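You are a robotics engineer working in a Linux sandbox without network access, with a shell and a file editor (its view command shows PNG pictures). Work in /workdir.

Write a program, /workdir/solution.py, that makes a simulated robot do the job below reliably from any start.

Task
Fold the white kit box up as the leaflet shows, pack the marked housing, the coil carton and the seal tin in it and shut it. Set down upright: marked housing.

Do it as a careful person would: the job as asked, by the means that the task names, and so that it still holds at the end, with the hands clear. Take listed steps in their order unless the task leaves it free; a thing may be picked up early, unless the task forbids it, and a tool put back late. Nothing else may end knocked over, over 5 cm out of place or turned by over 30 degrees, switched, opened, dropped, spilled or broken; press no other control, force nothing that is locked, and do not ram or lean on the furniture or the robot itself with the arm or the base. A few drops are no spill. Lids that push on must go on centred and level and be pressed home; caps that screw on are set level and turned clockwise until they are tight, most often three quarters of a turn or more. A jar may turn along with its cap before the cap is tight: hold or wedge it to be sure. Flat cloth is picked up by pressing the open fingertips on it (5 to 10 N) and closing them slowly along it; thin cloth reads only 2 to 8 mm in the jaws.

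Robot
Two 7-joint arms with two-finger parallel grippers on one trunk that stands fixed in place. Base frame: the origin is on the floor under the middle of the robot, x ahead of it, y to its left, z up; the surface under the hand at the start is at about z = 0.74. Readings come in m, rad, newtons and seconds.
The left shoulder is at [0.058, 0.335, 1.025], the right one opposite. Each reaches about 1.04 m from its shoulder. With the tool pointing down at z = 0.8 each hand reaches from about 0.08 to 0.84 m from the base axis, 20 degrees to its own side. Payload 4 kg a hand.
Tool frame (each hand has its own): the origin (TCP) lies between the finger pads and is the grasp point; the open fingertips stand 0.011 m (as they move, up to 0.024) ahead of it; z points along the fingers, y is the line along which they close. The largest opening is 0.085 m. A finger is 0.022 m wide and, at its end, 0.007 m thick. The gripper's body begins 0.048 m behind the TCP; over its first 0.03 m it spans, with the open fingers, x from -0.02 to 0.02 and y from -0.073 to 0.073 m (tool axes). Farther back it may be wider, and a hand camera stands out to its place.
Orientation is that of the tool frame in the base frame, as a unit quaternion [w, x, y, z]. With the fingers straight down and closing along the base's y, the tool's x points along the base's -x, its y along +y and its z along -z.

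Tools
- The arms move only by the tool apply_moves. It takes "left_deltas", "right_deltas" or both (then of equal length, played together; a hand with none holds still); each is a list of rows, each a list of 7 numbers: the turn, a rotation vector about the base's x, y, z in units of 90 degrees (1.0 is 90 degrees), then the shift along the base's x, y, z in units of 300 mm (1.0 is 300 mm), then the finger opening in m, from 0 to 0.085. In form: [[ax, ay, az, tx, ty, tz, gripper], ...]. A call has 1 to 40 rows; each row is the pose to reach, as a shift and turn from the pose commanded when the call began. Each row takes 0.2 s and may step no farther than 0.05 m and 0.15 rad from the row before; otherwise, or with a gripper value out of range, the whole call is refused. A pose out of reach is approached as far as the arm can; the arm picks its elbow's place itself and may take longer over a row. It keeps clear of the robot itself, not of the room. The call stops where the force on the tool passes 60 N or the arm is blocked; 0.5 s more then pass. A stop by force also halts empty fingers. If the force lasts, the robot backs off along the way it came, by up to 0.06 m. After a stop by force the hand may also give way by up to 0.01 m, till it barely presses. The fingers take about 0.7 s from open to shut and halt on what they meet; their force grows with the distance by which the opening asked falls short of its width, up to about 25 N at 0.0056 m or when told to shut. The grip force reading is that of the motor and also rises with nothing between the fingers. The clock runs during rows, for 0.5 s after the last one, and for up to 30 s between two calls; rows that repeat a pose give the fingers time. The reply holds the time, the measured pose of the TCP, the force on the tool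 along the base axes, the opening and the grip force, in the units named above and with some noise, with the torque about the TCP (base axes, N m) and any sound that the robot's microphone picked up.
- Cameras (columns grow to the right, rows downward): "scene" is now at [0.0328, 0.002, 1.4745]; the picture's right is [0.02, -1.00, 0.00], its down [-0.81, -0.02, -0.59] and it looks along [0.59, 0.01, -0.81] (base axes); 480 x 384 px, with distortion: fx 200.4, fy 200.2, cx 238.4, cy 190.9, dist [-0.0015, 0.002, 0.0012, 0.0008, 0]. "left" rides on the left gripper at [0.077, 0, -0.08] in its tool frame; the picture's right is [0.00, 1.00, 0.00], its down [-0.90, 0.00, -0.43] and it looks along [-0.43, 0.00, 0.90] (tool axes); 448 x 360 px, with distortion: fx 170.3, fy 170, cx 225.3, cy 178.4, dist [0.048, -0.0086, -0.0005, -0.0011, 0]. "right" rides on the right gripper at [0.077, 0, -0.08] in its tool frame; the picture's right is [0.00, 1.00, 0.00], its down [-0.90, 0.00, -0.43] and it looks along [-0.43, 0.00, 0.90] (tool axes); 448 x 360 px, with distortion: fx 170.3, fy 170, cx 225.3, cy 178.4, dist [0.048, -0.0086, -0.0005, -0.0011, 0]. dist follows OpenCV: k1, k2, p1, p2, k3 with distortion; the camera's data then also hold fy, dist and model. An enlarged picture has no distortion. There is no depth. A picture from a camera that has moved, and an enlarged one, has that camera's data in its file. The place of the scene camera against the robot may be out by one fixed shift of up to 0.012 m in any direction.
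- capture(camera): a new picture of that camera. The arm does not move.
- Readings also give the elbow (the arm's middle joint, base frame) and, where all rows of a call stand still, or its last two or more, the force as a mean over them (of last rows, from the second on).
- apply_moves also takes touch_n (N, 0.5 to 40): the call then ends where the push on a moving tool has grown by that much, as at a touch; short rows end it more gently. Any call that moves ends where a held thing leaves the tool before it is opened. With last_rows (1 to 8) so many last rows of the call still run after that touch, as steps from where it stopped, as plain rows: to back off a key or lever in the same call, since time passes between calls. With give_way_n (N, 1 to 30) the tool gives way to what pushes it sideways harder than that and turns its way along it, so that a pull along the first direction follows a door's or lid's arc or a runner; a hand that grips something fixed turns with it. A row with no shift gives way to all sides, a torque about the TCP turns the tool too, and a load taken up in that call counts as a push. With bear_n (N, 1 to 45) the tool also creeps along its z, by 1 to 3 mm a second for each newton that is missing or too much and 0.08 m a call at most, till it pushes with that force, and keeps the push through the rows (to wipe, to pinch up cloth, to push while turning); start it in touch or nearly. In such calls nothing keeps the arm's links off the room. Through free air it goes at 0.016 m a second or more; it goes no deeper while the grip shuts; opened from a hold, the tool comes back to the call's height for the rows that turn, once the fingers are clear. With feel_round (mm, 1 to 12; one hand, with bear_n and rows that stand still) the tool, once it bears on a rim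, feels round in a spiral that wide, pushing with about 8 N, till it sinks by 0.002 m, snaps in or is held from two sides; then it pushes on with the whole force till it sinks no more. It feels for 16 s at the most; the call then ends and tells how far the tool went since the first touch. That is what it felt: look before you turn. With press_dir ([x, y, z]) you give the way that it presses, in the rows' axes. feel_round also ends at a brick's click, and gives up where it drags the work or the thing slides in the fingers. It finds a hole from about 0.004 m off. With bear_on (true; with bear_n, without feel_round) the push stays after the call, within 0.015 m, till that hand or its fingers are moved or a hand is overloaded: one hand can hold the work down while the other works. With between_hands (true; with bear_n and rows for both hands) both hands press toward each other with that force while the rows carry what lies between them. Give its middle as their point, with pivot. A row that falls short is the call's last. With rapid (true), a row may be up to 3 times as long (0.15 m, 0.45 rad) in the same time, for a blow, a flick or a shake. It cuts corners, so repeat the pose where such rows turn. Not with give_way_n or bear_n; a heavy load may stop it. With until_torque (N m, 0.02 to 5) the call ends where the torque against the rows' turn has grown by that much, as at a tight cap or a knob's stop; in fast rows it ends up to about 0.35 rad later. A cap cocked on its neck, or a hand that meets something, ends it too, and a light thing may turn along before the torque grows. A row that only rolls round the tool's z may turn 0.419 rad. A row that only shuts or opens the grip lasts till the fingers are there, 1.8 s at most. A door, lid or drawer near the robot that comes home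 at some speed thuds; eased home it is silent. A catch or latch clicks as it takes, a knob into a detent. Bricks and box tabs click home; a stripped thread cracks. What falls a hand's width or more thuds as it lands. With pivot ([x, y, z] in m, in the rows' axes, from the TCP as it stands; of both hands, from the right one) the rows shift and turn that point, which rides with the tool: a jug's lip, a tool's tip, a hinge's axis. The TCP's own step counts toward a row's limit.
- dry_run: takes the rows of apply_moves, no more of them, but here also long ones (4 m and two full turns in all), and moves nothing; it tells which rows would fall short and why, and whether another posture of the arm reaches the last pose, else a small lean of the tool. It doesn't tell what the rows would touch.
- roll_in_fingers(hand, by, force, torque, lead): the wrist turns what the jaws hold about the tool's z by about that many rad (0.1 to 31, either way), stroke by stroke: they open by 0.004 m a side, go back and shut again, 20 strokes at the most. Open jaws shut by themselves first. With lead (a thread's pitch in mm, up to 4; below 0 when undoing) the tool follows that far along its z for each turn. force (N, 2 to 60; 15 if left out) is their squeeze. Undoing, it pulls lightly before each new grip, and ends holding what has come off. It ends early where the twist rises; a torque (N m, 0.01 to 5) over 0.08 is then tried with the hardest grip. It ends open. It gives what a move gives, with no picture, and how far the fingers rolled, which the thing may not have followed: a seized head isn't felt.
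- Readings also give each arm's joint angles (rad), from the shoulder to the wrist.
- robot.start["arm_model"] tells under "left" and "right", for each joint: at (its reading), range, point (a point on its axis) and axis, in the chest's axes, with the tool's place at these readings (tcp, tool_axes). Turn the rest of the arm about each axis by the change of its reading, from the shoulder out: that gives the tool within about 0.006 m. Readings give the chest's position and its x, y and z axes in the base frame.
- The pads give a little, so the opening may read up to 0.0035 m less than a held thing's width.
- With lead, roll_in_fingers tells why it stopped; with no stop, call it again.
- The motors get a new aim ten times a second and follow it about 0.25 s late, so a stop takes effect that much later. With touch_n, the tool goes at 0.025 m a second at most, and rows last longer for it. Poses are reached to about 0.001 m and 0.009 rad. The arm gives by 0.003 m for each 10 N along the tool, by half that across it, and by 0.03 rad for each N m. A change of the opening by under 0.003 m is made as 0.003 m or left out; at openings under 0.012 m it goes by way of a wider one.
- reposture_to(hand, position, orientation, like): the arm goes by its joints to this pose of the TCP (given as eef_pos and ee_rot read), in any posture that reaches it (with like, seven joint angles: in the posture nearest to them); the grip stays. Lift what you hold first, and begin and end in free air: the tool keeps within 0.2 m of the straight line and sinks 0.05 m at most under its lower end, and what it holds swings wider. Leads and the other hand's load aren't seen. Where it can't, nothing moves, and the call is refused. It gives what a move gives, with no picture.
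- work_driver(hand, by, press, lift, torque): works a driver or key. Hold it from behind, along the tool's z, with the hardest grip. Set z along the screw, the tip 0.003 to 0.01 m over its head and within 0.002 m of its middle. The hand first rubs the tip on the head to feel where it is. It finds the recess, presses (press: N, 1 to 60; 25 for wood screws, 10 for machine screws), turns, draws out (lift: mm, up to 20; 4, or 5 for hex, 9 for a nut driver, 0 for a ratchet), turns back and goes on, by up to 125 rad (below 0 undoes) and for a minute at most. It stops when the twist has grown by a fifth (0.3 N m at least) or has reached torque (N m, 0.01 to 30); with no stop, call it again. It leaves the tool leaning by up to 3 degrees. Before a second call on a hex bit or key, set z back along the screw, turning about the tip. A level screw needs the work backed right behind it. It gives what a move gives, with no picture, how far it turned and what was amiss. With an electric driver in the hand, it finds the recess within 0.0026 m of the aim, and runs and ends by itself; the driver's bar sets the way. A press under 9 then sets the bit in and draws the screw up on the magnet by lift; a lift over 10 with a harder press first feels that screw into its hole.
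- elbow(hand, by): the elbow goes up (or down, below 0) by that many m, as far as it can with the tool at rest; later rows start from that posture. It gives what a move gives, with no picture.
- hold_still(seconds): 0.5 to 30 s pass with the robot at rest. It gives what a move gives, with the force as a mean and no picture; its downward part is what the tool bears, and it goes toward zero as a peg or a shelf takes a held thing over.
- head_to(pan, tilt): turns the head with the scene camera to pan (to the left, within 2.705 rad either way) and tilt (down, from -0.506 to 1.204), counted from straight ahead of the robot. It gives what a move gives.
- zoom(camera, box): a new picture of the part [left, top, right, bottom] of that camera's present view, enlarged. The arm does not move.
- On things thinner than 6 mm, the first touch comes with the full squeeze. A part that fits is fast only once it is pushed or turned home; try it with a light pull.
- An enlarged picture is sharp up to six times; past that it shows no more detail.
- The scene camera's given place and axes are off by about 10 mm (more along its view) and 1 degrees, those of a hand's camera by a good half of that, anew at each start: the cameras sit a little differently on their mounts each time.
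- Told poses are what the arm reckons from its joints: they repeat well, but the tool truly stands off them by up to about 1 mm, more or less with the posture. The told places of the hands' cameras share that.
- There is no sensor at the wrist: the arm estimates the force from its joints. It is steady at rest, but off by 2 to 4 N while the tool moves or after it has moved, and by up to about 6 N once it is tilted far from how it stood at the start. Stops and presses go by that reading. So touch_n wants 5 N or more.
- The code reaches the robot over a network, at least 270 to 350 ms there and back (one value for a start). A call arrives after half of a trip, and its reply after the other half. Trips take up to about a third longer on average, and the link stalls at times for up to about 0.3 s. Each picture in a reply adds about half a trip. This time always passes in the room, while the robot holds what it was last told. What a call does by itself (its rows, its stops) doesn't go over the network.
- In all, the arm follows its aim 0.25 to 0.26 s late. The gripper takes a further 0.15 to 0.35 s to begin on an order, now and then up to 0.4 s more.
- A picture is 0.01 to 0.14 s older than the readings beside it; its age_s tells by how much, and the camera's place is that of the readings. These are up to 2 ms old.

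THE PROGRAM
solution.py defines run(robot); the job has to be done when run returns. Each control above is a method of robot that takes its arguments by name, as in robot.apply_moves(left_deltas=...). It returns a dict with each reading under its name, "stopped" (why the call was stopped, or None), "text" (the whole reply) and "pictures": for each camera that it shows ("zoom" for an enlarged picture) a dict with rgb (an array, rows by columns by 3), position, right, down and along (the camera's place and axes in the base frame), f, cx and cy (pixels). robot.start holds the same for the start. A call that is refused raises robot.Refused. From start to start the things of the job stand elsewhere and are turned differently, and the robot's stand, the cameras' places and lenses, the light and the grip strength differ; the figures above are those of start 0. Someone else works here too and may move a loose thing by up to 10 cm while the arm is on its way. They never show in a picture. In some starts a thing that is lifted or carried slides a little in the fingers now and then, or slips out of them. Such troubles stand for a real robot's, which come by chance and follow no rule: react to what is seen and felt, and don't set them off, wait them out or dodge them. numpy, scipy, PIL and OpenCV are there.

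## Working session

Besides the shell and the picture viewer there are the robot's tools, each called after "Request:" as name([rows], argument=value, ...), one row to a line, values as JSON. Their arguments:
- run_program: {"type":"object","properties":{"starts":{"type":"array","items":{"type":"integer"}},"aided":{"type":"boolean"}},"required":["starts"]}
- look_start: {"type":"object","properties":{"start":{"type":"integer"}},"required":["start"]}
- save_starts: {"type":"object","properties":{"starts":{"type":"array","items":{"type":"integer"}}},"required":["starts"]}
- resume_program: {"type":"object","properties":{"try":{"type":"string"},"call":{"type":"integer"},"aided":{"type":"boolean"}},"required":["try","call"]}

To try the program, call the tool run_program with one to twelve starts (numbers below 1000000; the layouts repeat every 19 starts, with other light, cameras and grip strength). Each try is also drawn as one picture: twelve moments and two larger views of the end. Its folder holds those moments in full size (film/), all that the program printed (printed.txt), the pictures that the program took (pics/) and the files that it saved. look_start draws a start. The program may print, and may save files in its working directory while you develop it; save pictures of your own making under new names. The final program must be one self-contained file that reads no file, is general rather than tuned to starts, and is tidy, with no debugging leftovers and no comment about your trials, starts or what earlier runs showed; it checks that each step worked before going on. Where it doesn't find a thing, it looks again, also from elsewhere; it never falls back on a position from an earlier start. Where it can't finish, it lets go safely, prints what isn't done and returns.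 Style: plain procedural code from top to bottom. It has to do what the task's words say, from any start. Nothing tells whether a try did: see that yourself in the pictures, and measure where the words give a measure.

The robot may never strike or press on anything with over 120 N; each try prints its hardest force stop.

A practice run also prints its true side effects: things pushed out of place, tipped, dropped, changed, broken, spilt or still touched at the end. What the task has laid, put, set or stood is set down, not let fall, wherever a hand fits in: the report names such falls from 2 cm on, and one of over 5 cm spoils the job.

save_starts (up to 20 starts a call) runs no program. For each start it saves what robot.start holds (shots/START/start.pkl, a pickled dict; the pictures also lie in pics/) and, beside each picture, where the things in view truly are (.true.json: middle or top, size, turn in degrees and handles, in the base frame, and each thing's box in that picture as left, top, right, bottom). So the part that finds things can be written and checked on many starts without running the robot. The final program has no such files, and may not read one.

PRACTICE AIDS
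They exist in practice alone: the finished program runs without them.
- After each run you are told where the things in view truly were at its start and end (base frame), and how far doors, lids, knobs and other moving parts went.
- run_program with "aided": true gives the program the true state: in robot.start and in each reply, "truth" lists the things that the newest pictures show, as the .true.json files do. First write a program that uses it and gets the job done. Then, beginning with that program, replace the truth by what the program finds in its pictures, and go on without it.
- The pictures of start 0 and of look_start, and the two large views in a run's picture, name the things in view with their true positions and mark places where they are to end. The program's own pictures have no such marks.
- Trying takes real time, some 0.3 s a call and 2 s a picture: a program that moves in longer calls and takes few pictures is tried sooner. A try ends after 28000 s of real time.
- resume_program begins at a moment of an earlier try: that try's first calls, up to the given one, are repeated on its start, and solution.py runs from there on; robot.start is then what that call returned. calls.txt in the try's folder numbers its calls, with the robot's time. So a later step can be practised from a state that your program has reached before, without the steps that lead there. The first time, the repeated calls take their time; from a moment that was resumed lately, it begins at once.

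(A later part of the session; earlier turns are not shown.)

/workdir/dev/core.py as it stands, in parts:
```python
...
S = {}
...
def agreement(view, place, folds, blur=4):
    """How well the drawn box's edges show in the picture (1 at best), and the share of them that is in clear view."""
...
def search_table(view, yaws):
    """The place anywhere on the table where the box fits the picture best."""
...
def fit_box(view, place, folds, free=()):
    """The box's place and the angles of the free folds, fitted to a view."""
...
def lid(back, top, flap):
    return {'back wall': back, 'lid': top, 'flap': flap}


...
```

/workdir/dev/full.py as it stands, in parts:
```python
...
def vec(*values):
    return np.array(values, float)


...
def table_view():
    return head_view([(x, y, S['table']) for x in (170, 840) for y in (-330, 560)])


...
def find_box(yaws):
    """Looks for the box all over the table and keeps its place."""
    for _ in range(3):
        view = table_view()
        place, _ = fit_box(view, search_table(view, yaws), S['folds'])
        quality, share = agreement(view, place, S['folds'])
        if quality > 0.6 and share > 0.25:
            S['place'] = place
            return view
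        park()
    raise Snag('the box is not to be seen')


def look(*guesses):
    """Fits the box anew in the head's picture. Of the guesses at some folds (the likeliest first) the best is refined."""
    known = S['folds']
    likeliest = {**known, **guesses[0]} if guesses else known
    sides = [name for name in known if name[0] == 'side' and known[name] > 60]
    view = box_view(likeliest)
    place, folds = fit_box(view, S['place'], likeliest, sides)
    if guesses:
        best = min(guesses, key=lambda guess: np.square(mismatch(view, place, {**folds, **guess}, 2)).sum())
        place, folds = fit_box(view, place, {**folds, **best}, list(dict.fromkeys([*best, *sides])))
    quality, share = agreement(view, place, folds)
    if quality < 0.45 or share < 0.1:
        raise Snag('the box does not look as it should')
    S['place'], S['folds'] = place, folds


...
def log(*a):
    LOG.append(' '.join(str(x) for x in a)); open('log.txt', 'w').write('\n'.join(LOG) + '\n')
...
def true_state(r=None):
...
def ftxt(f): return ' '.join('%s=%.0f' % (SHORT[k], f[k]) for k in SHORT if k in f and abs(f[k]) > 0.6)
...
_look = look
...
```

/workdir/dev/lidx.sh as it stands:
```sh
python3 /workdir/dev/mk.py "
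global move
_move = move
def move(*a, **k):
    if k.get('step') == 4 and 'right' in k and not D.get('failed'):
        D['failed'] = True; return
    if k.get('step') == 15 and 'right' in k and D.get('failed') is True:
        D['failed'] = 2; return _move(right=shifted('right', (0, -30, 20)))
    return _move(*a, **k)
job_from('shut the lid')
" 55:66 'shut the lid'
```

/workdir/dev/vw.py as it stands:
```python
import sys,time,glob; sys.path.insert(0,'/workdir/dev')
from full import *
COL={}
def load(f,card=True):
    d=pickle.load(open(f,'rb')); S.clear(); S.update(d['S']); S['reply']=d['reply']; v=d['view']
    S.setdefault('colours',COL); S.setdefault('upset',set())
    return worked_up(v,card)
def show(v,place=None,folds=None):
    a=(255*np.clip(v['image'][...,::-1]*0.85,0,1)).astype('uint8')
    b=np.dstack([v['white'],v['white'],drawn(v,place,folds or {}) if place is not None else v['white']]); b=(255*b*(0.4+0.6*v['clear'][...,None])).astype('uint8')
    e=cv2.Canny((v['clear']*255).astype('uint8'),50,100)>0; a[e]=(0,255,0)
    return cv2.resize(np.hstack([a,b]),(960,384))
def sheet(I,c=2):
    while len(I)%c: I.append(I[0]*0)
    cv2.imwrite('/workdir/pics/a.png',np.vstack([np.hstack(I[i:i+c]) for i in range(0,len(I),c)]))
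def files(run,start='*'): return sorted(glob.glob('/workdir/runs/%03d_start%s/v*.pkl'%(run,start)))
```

```bash
cd /workdir; d=$(ls -d runs/* | tail -1); sed -E 's/(Ls|Rs|LFe|RFe|T|I)=[0-9]+ //g' $d/log.txt | cut -c1-150 | head -60
```

```text
SHUT THE LID
  look v1 moved 0.0 q0.89 s0.99 err -1.1,-2.9,0.1
  look v2 moved 0.1 q0.90 s0.85 err -0.9,-2.9,0.2
  press f0 0 k 1.5 t678 LBe=87 RBe=89 F=91 off -0.9,-2.9,0.2 | L -70,184,250 F1,-0,1 g85 R 0,-60,48 F-6,-5,24 g0
  lid push t687 F=91 Lid=1 Fl=59 Lw=94 Rw=95 off -0.3,-2.1,0.2 | L -0,193,22 F-1,8,0 g62 R 1,-59,48 F-5,-4,24 g0
  lid arc t690 F=91 Lid=20 Fl=62 Lw=94 Rw=95 off -0.3,-2.3,0.3 | L -0,175,85 F0,7,2 g62 R 1,-59,48 F-4,-4,24 g0
  lid rel t695 LBe=87 RBe=89 F=91 Fl=53 off 0.0,-2.2,0.3 | L -1,258,132 F-0,0,-0 g60 R 1,-59,48 F-4,-4,24 g0
  lid under t700 F=91 Lid=10 Fl=53 Lw=94 Rw=95 off 0.2,-2.1,0.3 | L -0,214,10 F-0,1,-0 g0 R 1,-59,47 F-4,-3,23 g0
  lid up t706 F=91 Lid=27 Fl=53 Lw=94 Rw=94 off 0.7,-1.8,0.2 | L -1,18,133 F1,2,-0 g0 R 2,-59,47 F-4,-3,24 g0
  look v3 moved 2.4 q0.88 s0.70 err -1.1,-3.1,-0.1 B=93(?) Lid=25(27) Fl=53(53)
  opened t715 LBe=90 RBe=90 F=91 B=91 Lid=28 Lw=94 Rw=94 off -1.1,-3.0,-0.3 | L -1,59,75 F-0,0,1 g80 R -0,-60,47 F-3,-2,23 g0
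  lid 52 t717 LBe=90 RBe=90 F=91 B=91 Lid=51 Fl=53 Rw=94 off -0.8,-2.6,-0.3 | L -1,33,63 F-1,2,1 g80 R -0,-60,47 F-3,-2,22 g0
  lid low t722 LBe=90 RBe=90 F=89 B=91 Lid=62 Fl=53 Lw=94 Rw=94 off -1.2,-7.3,-0.1 | L 0,30,56 F1,1,1 g80 R -1,-97,61 F0,-0,-1 g0
  flap in t722 LBe=90 RBe=90 F=89 B=91 Lid=62 Fl=53 Lw=94 Rw=94 off -1.2,-7.3,-0.1 | L 0,30,56 F1,1,1 g80 R -1,-97,61 F0,-0,-1 g0
  flap down t723 LBe=90 RBe=90 F=89 B=91 Lid=77 Fl=53 Lw=94 Rw=94 off -1.2,-7.7,-0.1 | L 0,27,46 F1,0,2 g80 R -0,-96,61 F0,0,-1 g0
  flap left t724 LBe=90 RBe=90 B=91 Lid=77 Fl=53 Lw=94 Rw=94 off -1.3,-7.6,-0.3 | L -0,27,45 F0,1,2 g80 R -0,-126,81 F1,1,-1 g0
  home t726 LBe=90 RBe=90 B=91 Lid=86 Fl=29 Lw=94 Rw=94 off -1.3,-7.6,-0.3 | L 1,27,37 F-0,2,8 g81 R -0,-126,81 F1,1,-0 g0
  look v4 moved 4.4 q0.68 s1.00 err -1.0,-3.3,0.3 B=54(52) Lid=49(51) Fl=56(41)
  shut t745 LBe=87 RBe=88 B=52 Lid=51 Fl=41 Lw=94 Rw=94 off -1.0,-3.3,0.3 | L -71,188,250 F-1,0,-0 g85 R -24,-642,249 F-0,2,1 g85
SNAG shut the lid the lid does not stay shut
SNAG shut the lid the box is not to be seen
SNAG shut the lid the box is not to be seen
SNAG shut the lid the box is not to be seen
SNAG shut the lid the box is not to be seen
SNAG shut the lid the box is not to be seen
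SNAG shut the lid the box is not to be seen
SNAG shut the lid the box is not to be seen
end t793 cpu 5
```

```bash
cd /workdir; cat > dev/w23.py <<'EOF'
import sys; sys.path.insert(0,'/workdir/dev')
from vw import *
fs=files(59); v=load(fs[4]); print(S['place'],ftxt(S['folds']))
p=search_table(v,S['place'][2]+np.arange(-40,41,10)); print(p); p,_=fit_box(v,p,S['folds']); print(p,agreement(v,p,S['folds']))
I=[show(v,p,S['folds'])]
v=load(fs[3]); S['folds'].update(lid(54,49,56)); I.append(show(v,S['place'],S['folds']))
sheet(I,1)
EOF
python3 dev/w23.py; grep -hE "^  lid low" runs/05[1-5]_*/log.txt | grep -oE "off [-0-9.,]+" | tr '\n' ' '
```

```text
[460.1 258.5  -3.3] Ls=91 Rs=108 LFe=90 RFe=90 LBe=90 RBe=90 F=90 T=85 I=95 B=54 Lid=49 Fl=56 Lw=95 Rw=97
[424.  268.  -43.3]
[443.7 260.1 -32.6] (np.float32(0.19521351), np.float32(1.0))
off -0.2,-3.4,-0.7 off -1.1,-2.3,-0.3 off -1.4,-1.7,-0.8 off 0.5,-4.6,-0.3 off -0.5,-2.9,0.3 off -0.8,-3.8,-0.8 off -1.2,-2.7,-0.4 off -1.1,-3.5,-0.0 off -0.2,-2.1,0.0 off -0.6,-1.7,0.4 off -0.3,-3.8,-0.9 off -0.7,-3.0,-0.4 off -0.9,-4.6,-0.1 off 0.4,-2.7,-0.1 off -0.7,-2.6,-1.0 off 0.5,-5.6,-0.6 
```

View /workdir/pics/a.png

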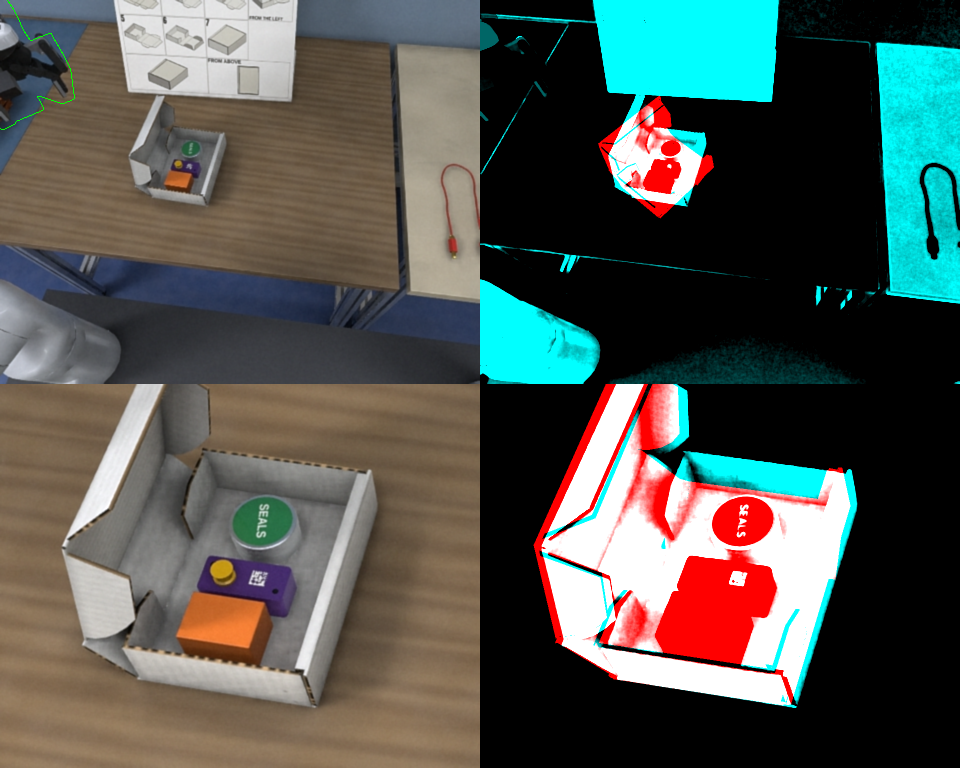

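```bash
cd /workdir; python3 - <<'EOF'
p='/workdir/dev/p2_vision.py'; s=open(p).read()
s=s.replace('''    """Looks for the box all over the table and keeps its place."""
    for _ in range(3):
        view = table_view()
        place, _ = fit_box(view, search_table(view, yaws), S['folds'])
        quality, share = agreement(view, place, S['folds'])
        if quality > 0.6 and share > 0.25:''','''    """Looks for the box all over the table and where it last lay, and keeps its place."""
    for _ in range(3):
        view = table_view()
        places = [fit_box(view, place, S['folds'])[0] for place in (search_table(view, yaws), S['place'])]
        place = max(places, key=lambda place: agreement(view, place, S['folds']))
        quality, share = agreement(view, place, S['folds'])
        if quality > 0.55 and share > 0.25:''')
s=s.replace("    sides = [name for name in known if name[0] == 'side' and known[name] > 60]","    sides = [name for name in known if name[0] == 'side' and known[name] > 60 and known.get('wall top', 0) < 80]")
open(p,'w').write(s)
EOF
sh dev/lidx.sh; cat > dev/w23.py <<'EOF'
import sys; sys.path.insert(0,'/workdir/dev')
from vw import *
fs=files(59); v=load(fs[3]); S['folds'].update({('side',1):89,('side',-1):89}); box_view=None
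import full
full.box_view=lambda f:v
full._look(lid(90, 90, 88), lid(88, 80, 95), lid(80, 68, 70), lid(56, 48, 58)); print(S['place'],ftxt(S['folds']),D['q'],true_state()[0]); F=dict(S['folds']); P=S['place']
v=load(fs[4]); S['folds']=F
p,_=fit_box(v,P,S['folds']); print(p,agreement(v,p,S['folds']))
# effect of fixed sides on the place error in earlier views
for d in sorted(glob.glob('/workdir/runs/055_*')):
    out=[]
    for f in sorted(glob.glob(d+'/v*.pkl')):
        try: dd=pickle.load(open(f,'rb'))
        except Exception: continue
        if dd['view']['name']!='scene' or dd['view']['f']<600 or len(out)>0 and dd['S']['folds'].get('back wall',0)>0: continue
        out.append(f)
    v=load(out[-1]); sides=[('side',1),('side',-1)]; t=true_state()[0]; s0=[S['folds'][k] for k in sides]
    a=fit_box(v,S['place'],S['folds'],sides)[0]; b=fit_box(v,S['place'],{**S['folds'],**{k:89 for k in sides}})[0]
    print(d[-2:],vec(*s0),'free',t-a,'fixed',t-b)
EOF
python3 dev/w23.py
```

```text
/workdir/runs/055_start66 662.0 call ['294']
[460.2 258.3  -3.4] Ls=89 Rs=89 LFe=90 RFe=90 LBe=90 RBe=90 F=90 T=85 I=95 B=54 Lid=50 Fl=56 Lw=95 Rw=97 (np.float32(0.81113654), np.float32(1.0)) [458.9 255.3  -3. ]
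[460.7 259.6  -3. ] (np.float32(0.9636045), np.float32(1.0))
64 [91.4 89.7] free [-3.3  0.7  4.7] fixed [-3.   0.9  4.7]
65 [91.1 90.6] free [-4.1  0.   5.4] fixed [-3.9  0.1  5.6]
66 [91.7 91.1] free [-3.4 -1.6  4.8] fixed [-3.7 -2.3  4.5]
67 [91.3 89.9] free [-0.2 -2.1 -0. ] fixed [-0.4 -2.1 -0.1]
68 [91.1 90.2] free [-3.1  0.4  5.9] fixed [-2.8  0.1  5.6]
69 [90.9 90.5] free [-1.8 -1.2 -0.1] fixed [-1.9 -1.2 -0.1]
70 [90.8 92.2] free [-0.4 -2.  -0.4] fixed [-0.6 -2.  -0.4]
71 [90.9 90. ] free [-4.4  0.3  5.3] fixed [-3.8  0.6  5.7]
72 [91.5 89.9] free [-1.  -1.8  0.1] fixed [-1.2 -1.8  0.1]
73 [91.6 90.6] free [-2.8  0.5  5.5] fixed [-2.5  0.5  5.7]
```

Request:
resume_program(try="055_start66", call=294, aided=true)

```text
start 66: the program ran to its end; ended at 808 s after 61 calls; force stops 0; side effects: none; picture: runs/060_start66/film.png
truly, at the start (base frame, m): white kit box middle [0.458, 0.259, 0.741], turned -13.0 degrees; marked housing middle [0.495, -0.148, 0.756], turned -162.0 degrees; white kit box inside top [0.458, 0.261, 0.743], turned -13.0 degrees; coil carton middle [0.524, -0.039, 0.755], turned 77.0 degrees; seal tin middle [0.377, 0.044, 0.75], turned -128.0 degrees; white kit box lid middle [0.494, 0.416, 0.741], turned to -0.0 degrees (shut 90.0, open 0.0); white kit box right lid wing middle [0.585, 0.398, 0.741], turned to 0.0 degrees (shut 90.0, open 0.0); white kit box back wall middle [0.476, 0.34, 0.741], turned to -0.0 degrees (shut 90.0, open 0.0); white kit box right back ear middle [0.576, 0.317, 0.741], turned to 0.0 degrees (shut 90.0, open 0.0); white kit box lid flap middle [0.51, 0.488, 0.741], turned to 0.0 degrees (shut 90.0, open 0.0); white kit box left lid wing middle [0.404, 0.44, 0.741],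 turned to 0.0 degrees (shut 90.0, open 0.0); white kit box left back ear middle [0.376, 0.363, 0.741], turned to 0.0 degrees (shut 90.0, open 0.0); white kit box right side middle [0.558, 0.236, 0.741], turned to 0.0 degrees (shut 90.0, open 0.0); leaflet middle [0.777, 0.264, 0.873], turned -88.0 degrees; white kit box left side middle [0.357, 0.282, 0.741], turned to 0.0 degrees (shut 90.0, open 0.0); white kit box front wall middle [0.439, 0.178, 0.741], turned to -0.0 degrees (shut 90.0, open 0.0)
truly, at the end (base frame, m): white kit box middle [0.463, 0.26, 0.741], turned -3.0 degrees; marked housing middle [0.457, 0.266, 0.759], turned -93.0 degrees; white kit box inside top [0.463, 0.262, 0.743], turned -3.0 degrees; coil carton middle [0.418, 0.271, 0.758], turned -93.0 degrees; seal tin middle [0.505, 0.266, 0.753], turned -171.0 degrees; red plug middle [0.341, -0.365, 0.747], turned -90.0 degrees; yellow plug middle [0.341, -0.425, 0.747], turned -90.0 degrees; red air hose middle [0.46, -0.335, 0.743]; white kit box left back ear middle [0.408, 0.321, 0.763], turned to 89.3 degrees (shut 90.0, open 0.0); red plug middle [0.341, -0.305, 0.747], turned -90.0 degrees; white kit box back wall middle [0.466, 0.323, 0.763], turned to 87.0 degrees (shut 90.0, open 0.0); white kit box lid middle [0.463, 0.267, 0.785], turned to 92.8 degrees (shut 90.0, open 0.0); white kit box left lid wing middle [0.387, 0.268, 0.769], turned to 93.8 degrees (shut 90.0, open 0.0); white kit box right back ear middle [0.523, 0.316, 0.763], turned to 89.3 degrees (shut 90.0, open 0.0); white kit box left side middle [0.381, 0.264, 0.763], turned to 89.5 degrees (shut 90.0, open 0.0); white kit box right lid wing middle [0.539, 0.261, 0.769], turned to 93.9 degrees (shut 90.0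, open 0.0)
truly, parts that move: white kit box lid turns from 90 (shut) to 0 (open) degrees: -0 at the start, -0 to 92.8 on the way, 92.8 at the end; white kit box right lid wing turns from 90 (shut) to 0 (open) degrees: 0 at the start, 0 to 94.6 on the way, 93.9 at the end; white kit box back wall turns from 90 (shut) to 0 (open) degrees: -0 at the start, -0 to 90.6 on the way, 87 at the end; white kit box right back ear turns from 90 (shut) to 0 (open) degrees: 0 at the start, 0 to 90.1 on the way, 89.3 at the end; white kit box lid flap turns from 90 (shut) to 0 (open) degrees: 0 at the start, 0 to 99.2 on the way, 86.6 at the end; white kit box left lid wing turns from 90 (shut) to 0 (open) degrees: 0 at the start, 0 to 94.3 on the way, 93.8 at the end; white kit box left back ear turns from 90 (shut) to 0 (open) degrees: 0 at the start, 0 to 90.1 on the way, 89.3 at the end; white kit box right side turns from 90 (shut) to 0 (open) degrees: 0 at the start, 0 to 89.6 on the way, 89.4 at the end
Could not shut the lid: the lid does not stay shut.
The box is folded, packed and shut.
```

```bash
cd /workdir; d=$(ls -d runs/* | tail -1); sed -E 's/(Ls|Rs|LFe|RFe|T|I)=[0-9]+ //g' $d/log.txt | cut -c1-150 | tail -n +17 | head -50
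```

```text
  home t725 LBe=90 RBe=90 B=91 Lid=86 Fl=29 Lw=94 Rw=94 off -0.7,-3.9,-0.0 | L 1,27,37 F-2,-1,9 g82 R -0,-126,81 F1,3,-1 g0
  look v4 moved 0.8 q0.84 s1.00 err -0.8,-2.9,0.3 B=54(52) Lid=50(50) Fl=57(42)
  shut t744 LBe=87 RBe=88 B=52 Lid=50 Fl=42 Lw=94 Rw=94 off -0.8,-2.9,0.3 | L -73,183,250 F-0,0,0 g85 R -25,-647,249 F0,2,-2 g85
SNAG shut the lid the lid does not stay shut
  look v6 moved 1.7 q0.85 s1.00 err -1.0,-3.1,0.2
  look v7 moved 0.1 q0.83 s0.99 err -0.8,-3.1,0.2
  look v8 moved 0.3 q0.72 s0.84 err -0.8,-3.1,-0.2
  press f0 -1 k 1.7 t762 LBe=87 RBe=88 F=91 Lid=50 Fl=42 Lw=94 Rw=94 off -0.8,-3.1,-0.2 | L -72,183,251 F1,-1,0 g85 R -1,-60,47 F-5,-5,22 g0
  behind t769 LBe=87 RBe=88 F=91 B=52 Lid=50 Lw=94 Rw=94 off -0.5,-2.9,-0.1 | L -0,124,63 F-0,2,-0 g80 R -0,-60,48 F-4,-4,21 g0
  lid 52 t772 LBe=89 RBe=89 F=91 B=85 Lid=58 Fl=43 Lw=94 Rw=94 off -0.2,-2.3,-0.1 | L -0,35,63 F1,3,-1 g81 R -0,-60,47 F-4,-4,21 g0
  lid low t777 LBe=89 RBe=89 F=89 B=84 Lid=72 Fl=43 Lw=94 Rw=94 off -0.4,-4.3,-0.3 | L -1,30,56 F0,0,2 g80 R -0,-96,61 F-1,1,-0 g0
  flap in t781 LBe=89 RBe=89 F=91 B=83 Lid=69 Fl=80 Lw=94 Rw=94 off 0.7,-0.1,0.1 | L 1,33,60 F-0,5,10 g82 R 1,-63,46 F-0,-8,-0 g0
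   STOP stopped in row 4 (left hand): the held thing left the tool; the comman
  flap down t784 LBe=89 RBe=89 F=89 B=86 Lid=81 Fl=99 Lw=94 Rw=94 off 0.6,0.2,0.0 | L 1,29,47 F-2,6,5 g81 R 1,-59,47 F-1,-4,-1 g0
   STOP stopped in row 3 (left hand): the held thing left the tool; the comman
  flap left t787 LBe=89 RBe=89 F=89 B=86 Lid=83 Fl=92 Lw=94 Rw=94 off 0.8,-3.4,0.0 | L 0,27,45 F-1,1,2 g79 R -0,-111,69 F-0,0,-1 g0
  home t788 LBe=89 RBe=89 F=89 B=87 Lid=93 Fl=87 Lw=94 Rw=94 off 0.8,-3.3,-0.1 | L 0,26,33 F-0,0,2 g79 R -0,-111,68 F0,1,-1 g0
  look v9 moved 1.5 q0.94 s1.00 err -0.8,-3.4,0.1 B=90(87) Lid=92(93) Fl=90(87)
  shut t807 LBe=89 RBe=89 B=87 Lid=93 Fl=87 Lw=94 Rw=94 off -0.8,-3.4,0.1 | L -73,183,250 F0,1,0 g85 R -30,-646,250 F-0,0,1 g85
end t807 cpu 2
```

```bash
cd /workdir; python3 - <<'EOF'
import re,glob,numpy as np
for f in sorted(glob.glob('runs/04[4-7]_*/log.txt')+glob.glob('runs/05[15]_*/log.txt')):
    g=None
    for l in open(f):
        m=re.match(r'  (grip|lift|carried|down) (.{6}) t(\d+) in tool \[(.*?)\] box \[(.*?)\].*tilt=(\d+) g([\d.]+)',l)
        if not m: continue
        v=np.array(m[4].split(),float)
        if m[1]=='grip': g=v; t0=int(m[3]); tilt0=int(m[6]); told=False; continue
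        if g is not None and not told and (np.linalg.norm(v-g)>3.5):
            told=True; print(f[5:16],m[2],m[1],'dt',int(m[3])-t0,'slid',np.round(v-g,1),'box',m[5],'tilt',m[6],'gap',m[7])
EOF
```

```text
044_start21 ousing lift dt 2 slid [ 0.9  1.6 51.9] box  146.5 -202.3   15.9 tilt 0 gap 16.4
044_start21 al tin lift dt 3 slid [ 7.4 -2.4 52. ] box -126.7 -343.5    9.9 tilt 0 gap 35.9
047_start53 ousing lift dt 3 slid [ 1.  -1.2 54. ] box   90.6 -326.2   16.  tilt 0 gap 16.0
047_start61 ousing carried dt 8 slid [-140.8   53.1   50.6] box   46.6 -137.3   15.9 tilt 0 gap 16.4
055_start64 ousing down dt 11 slid [-29.6  -0.5   6.3] box  -94.6 -250.    16.2 tilt 0 gap 16.0
055_start66 al tin lift dt 2 slid [ 1.1 -1.6 53.5] box  -61.4 -218.3    9.7 tilt 0 gap 36.0
055_start67 ousing down dt 9 slid [-1.9  0.6  4.6] box  104.9 -248.7   16.1 tilt 0 gap 60.0
055_start71 carton lift dt 3 slid [-0.1  0.2 50.7] box  -55.3 -289.2   14.9 tilt 0 gap 38.3
055_start73 ousing lift dt 5 slid [ 0.4 -1.5 51.9] box  18.5 -27.2  33.  tilt 90 gap 16.0
```

```bash
cd /workdir; ls; ls dev; wc -l dev/p*.py; cat dev/mk.py
```

```text
dev
geo.py
pics
runs
shots
solution.py
start0
core.py
dbg.py
dropx.sh
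e1.py
e2.py
e3.py
e4.py
e5.py
e6.py
full.py
k1.py
last.sh
layout.py
lib.py
lidx.sh
mk.py
mkr.py
old_p2.txt
old_p5.txt
old_p5b.txt
old_p6.txt
p1_motion.py
p2_vision.py
p3_layout.py
p4_fold.py
p5_pack.py
p6_lid.py
p9_run.py
rect.py
steps.py
steps2.py
steps2_lidok.py
sum.sh
t1.py
t2.py
top.py
vw.py
w1.py
w10.py
w11.py
w12.py
w13.py
w14.py
w15.py
w16.py
w17.py
w18.py
w19.py
w2.py
w20.py
w21.py
w22.py
w23.py
w3.py
w4.py
w5.py
w6.py
w7.py
w8.py
w9.py
  207 dev/p1_motion.py
  438 dev/p2_vision.py
  105 dev/p3_layout.py
  229 dev/p4_fold.py
  263 dev/p5_pack.py
   86 dev/p6_lid.py
   67 dev/p9_run.py
 1395 total
#!/usr/bin/env python3
"""mk.py                 clean solution.py
mk.py JOB [run:start 'step'] ['until step']   whole job with logging, from a checkpoint on
mk.py 'code' [run:start checkpoint]"""
import sys, glob, pickle, re
src = ''.join(open(f).read() for f in sorted(glob.glob('/workdir/dev/p[0-9]*.py')))
clean = re.sub(r'(?m)^ *(state\(|log\(|item_log\(|D\[|if skip\().*\n', '', src)
clean = re.sub(r'(?m); (state|log|item_log)\(.*$', '', clean)
open('/workdir/dev/core.py', 'w').write(clean)
if len(sys.argv) == 1:
    open('/workdir/solution.py', 'w').write(clean); sys.exit()
src += open('/workdir/dev/dbg.py').read()
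open('/workdir/dev/full.py', 'w').write(src)
res = ''
if len(sys.argv) > 2 and sys.argv[2]:
    d = glob.glob('/workdir/runs/%03d_start%s' % (int(sys.argv[2].split(':')[0]), (sys.argv[2] + ':*').split(':')[1]))[0]
    t, blob = pickle.load(open(d + '/saves.pkl', 'rb'))[sys.argv[3]]
    calls = [l.split()[0] for l in open(d + '/calls.txt') if l.split()[0].isdigit() and abs(float(l.split()[1]) - t) < 0.11]
    res = 'S.update(pickle.loads(%r)); D["from"] = %r' % (blob, sys.argv[3])
    print(d, t, 'call', calls)
code = {'JOB': '_run(Spy(robot))', 'DROPS': 'with_drops(robot, 0.7)'}.get(sys.argv[1], 'begin(Spy(robot))\n' + sys.argv[1])
src += '''
_begin = begin
def begin(robot):
    _begin(robot); D['until'] = %r; %s
def run(robot):
    try:
%s
    except Exception as e: log('ERR', traceback.format_exc()[-600:])
    log('end t%%.0f cpu %%.0f' %% (S['reply']['t'], time.process_time()))
''' % (sys.argv[4] if len(sys.argv) > 4 else None, res, '\n'.join('        ' + l for l in code.split('\n')))
open('/workdir/solution.py', 'w').write(src)
```

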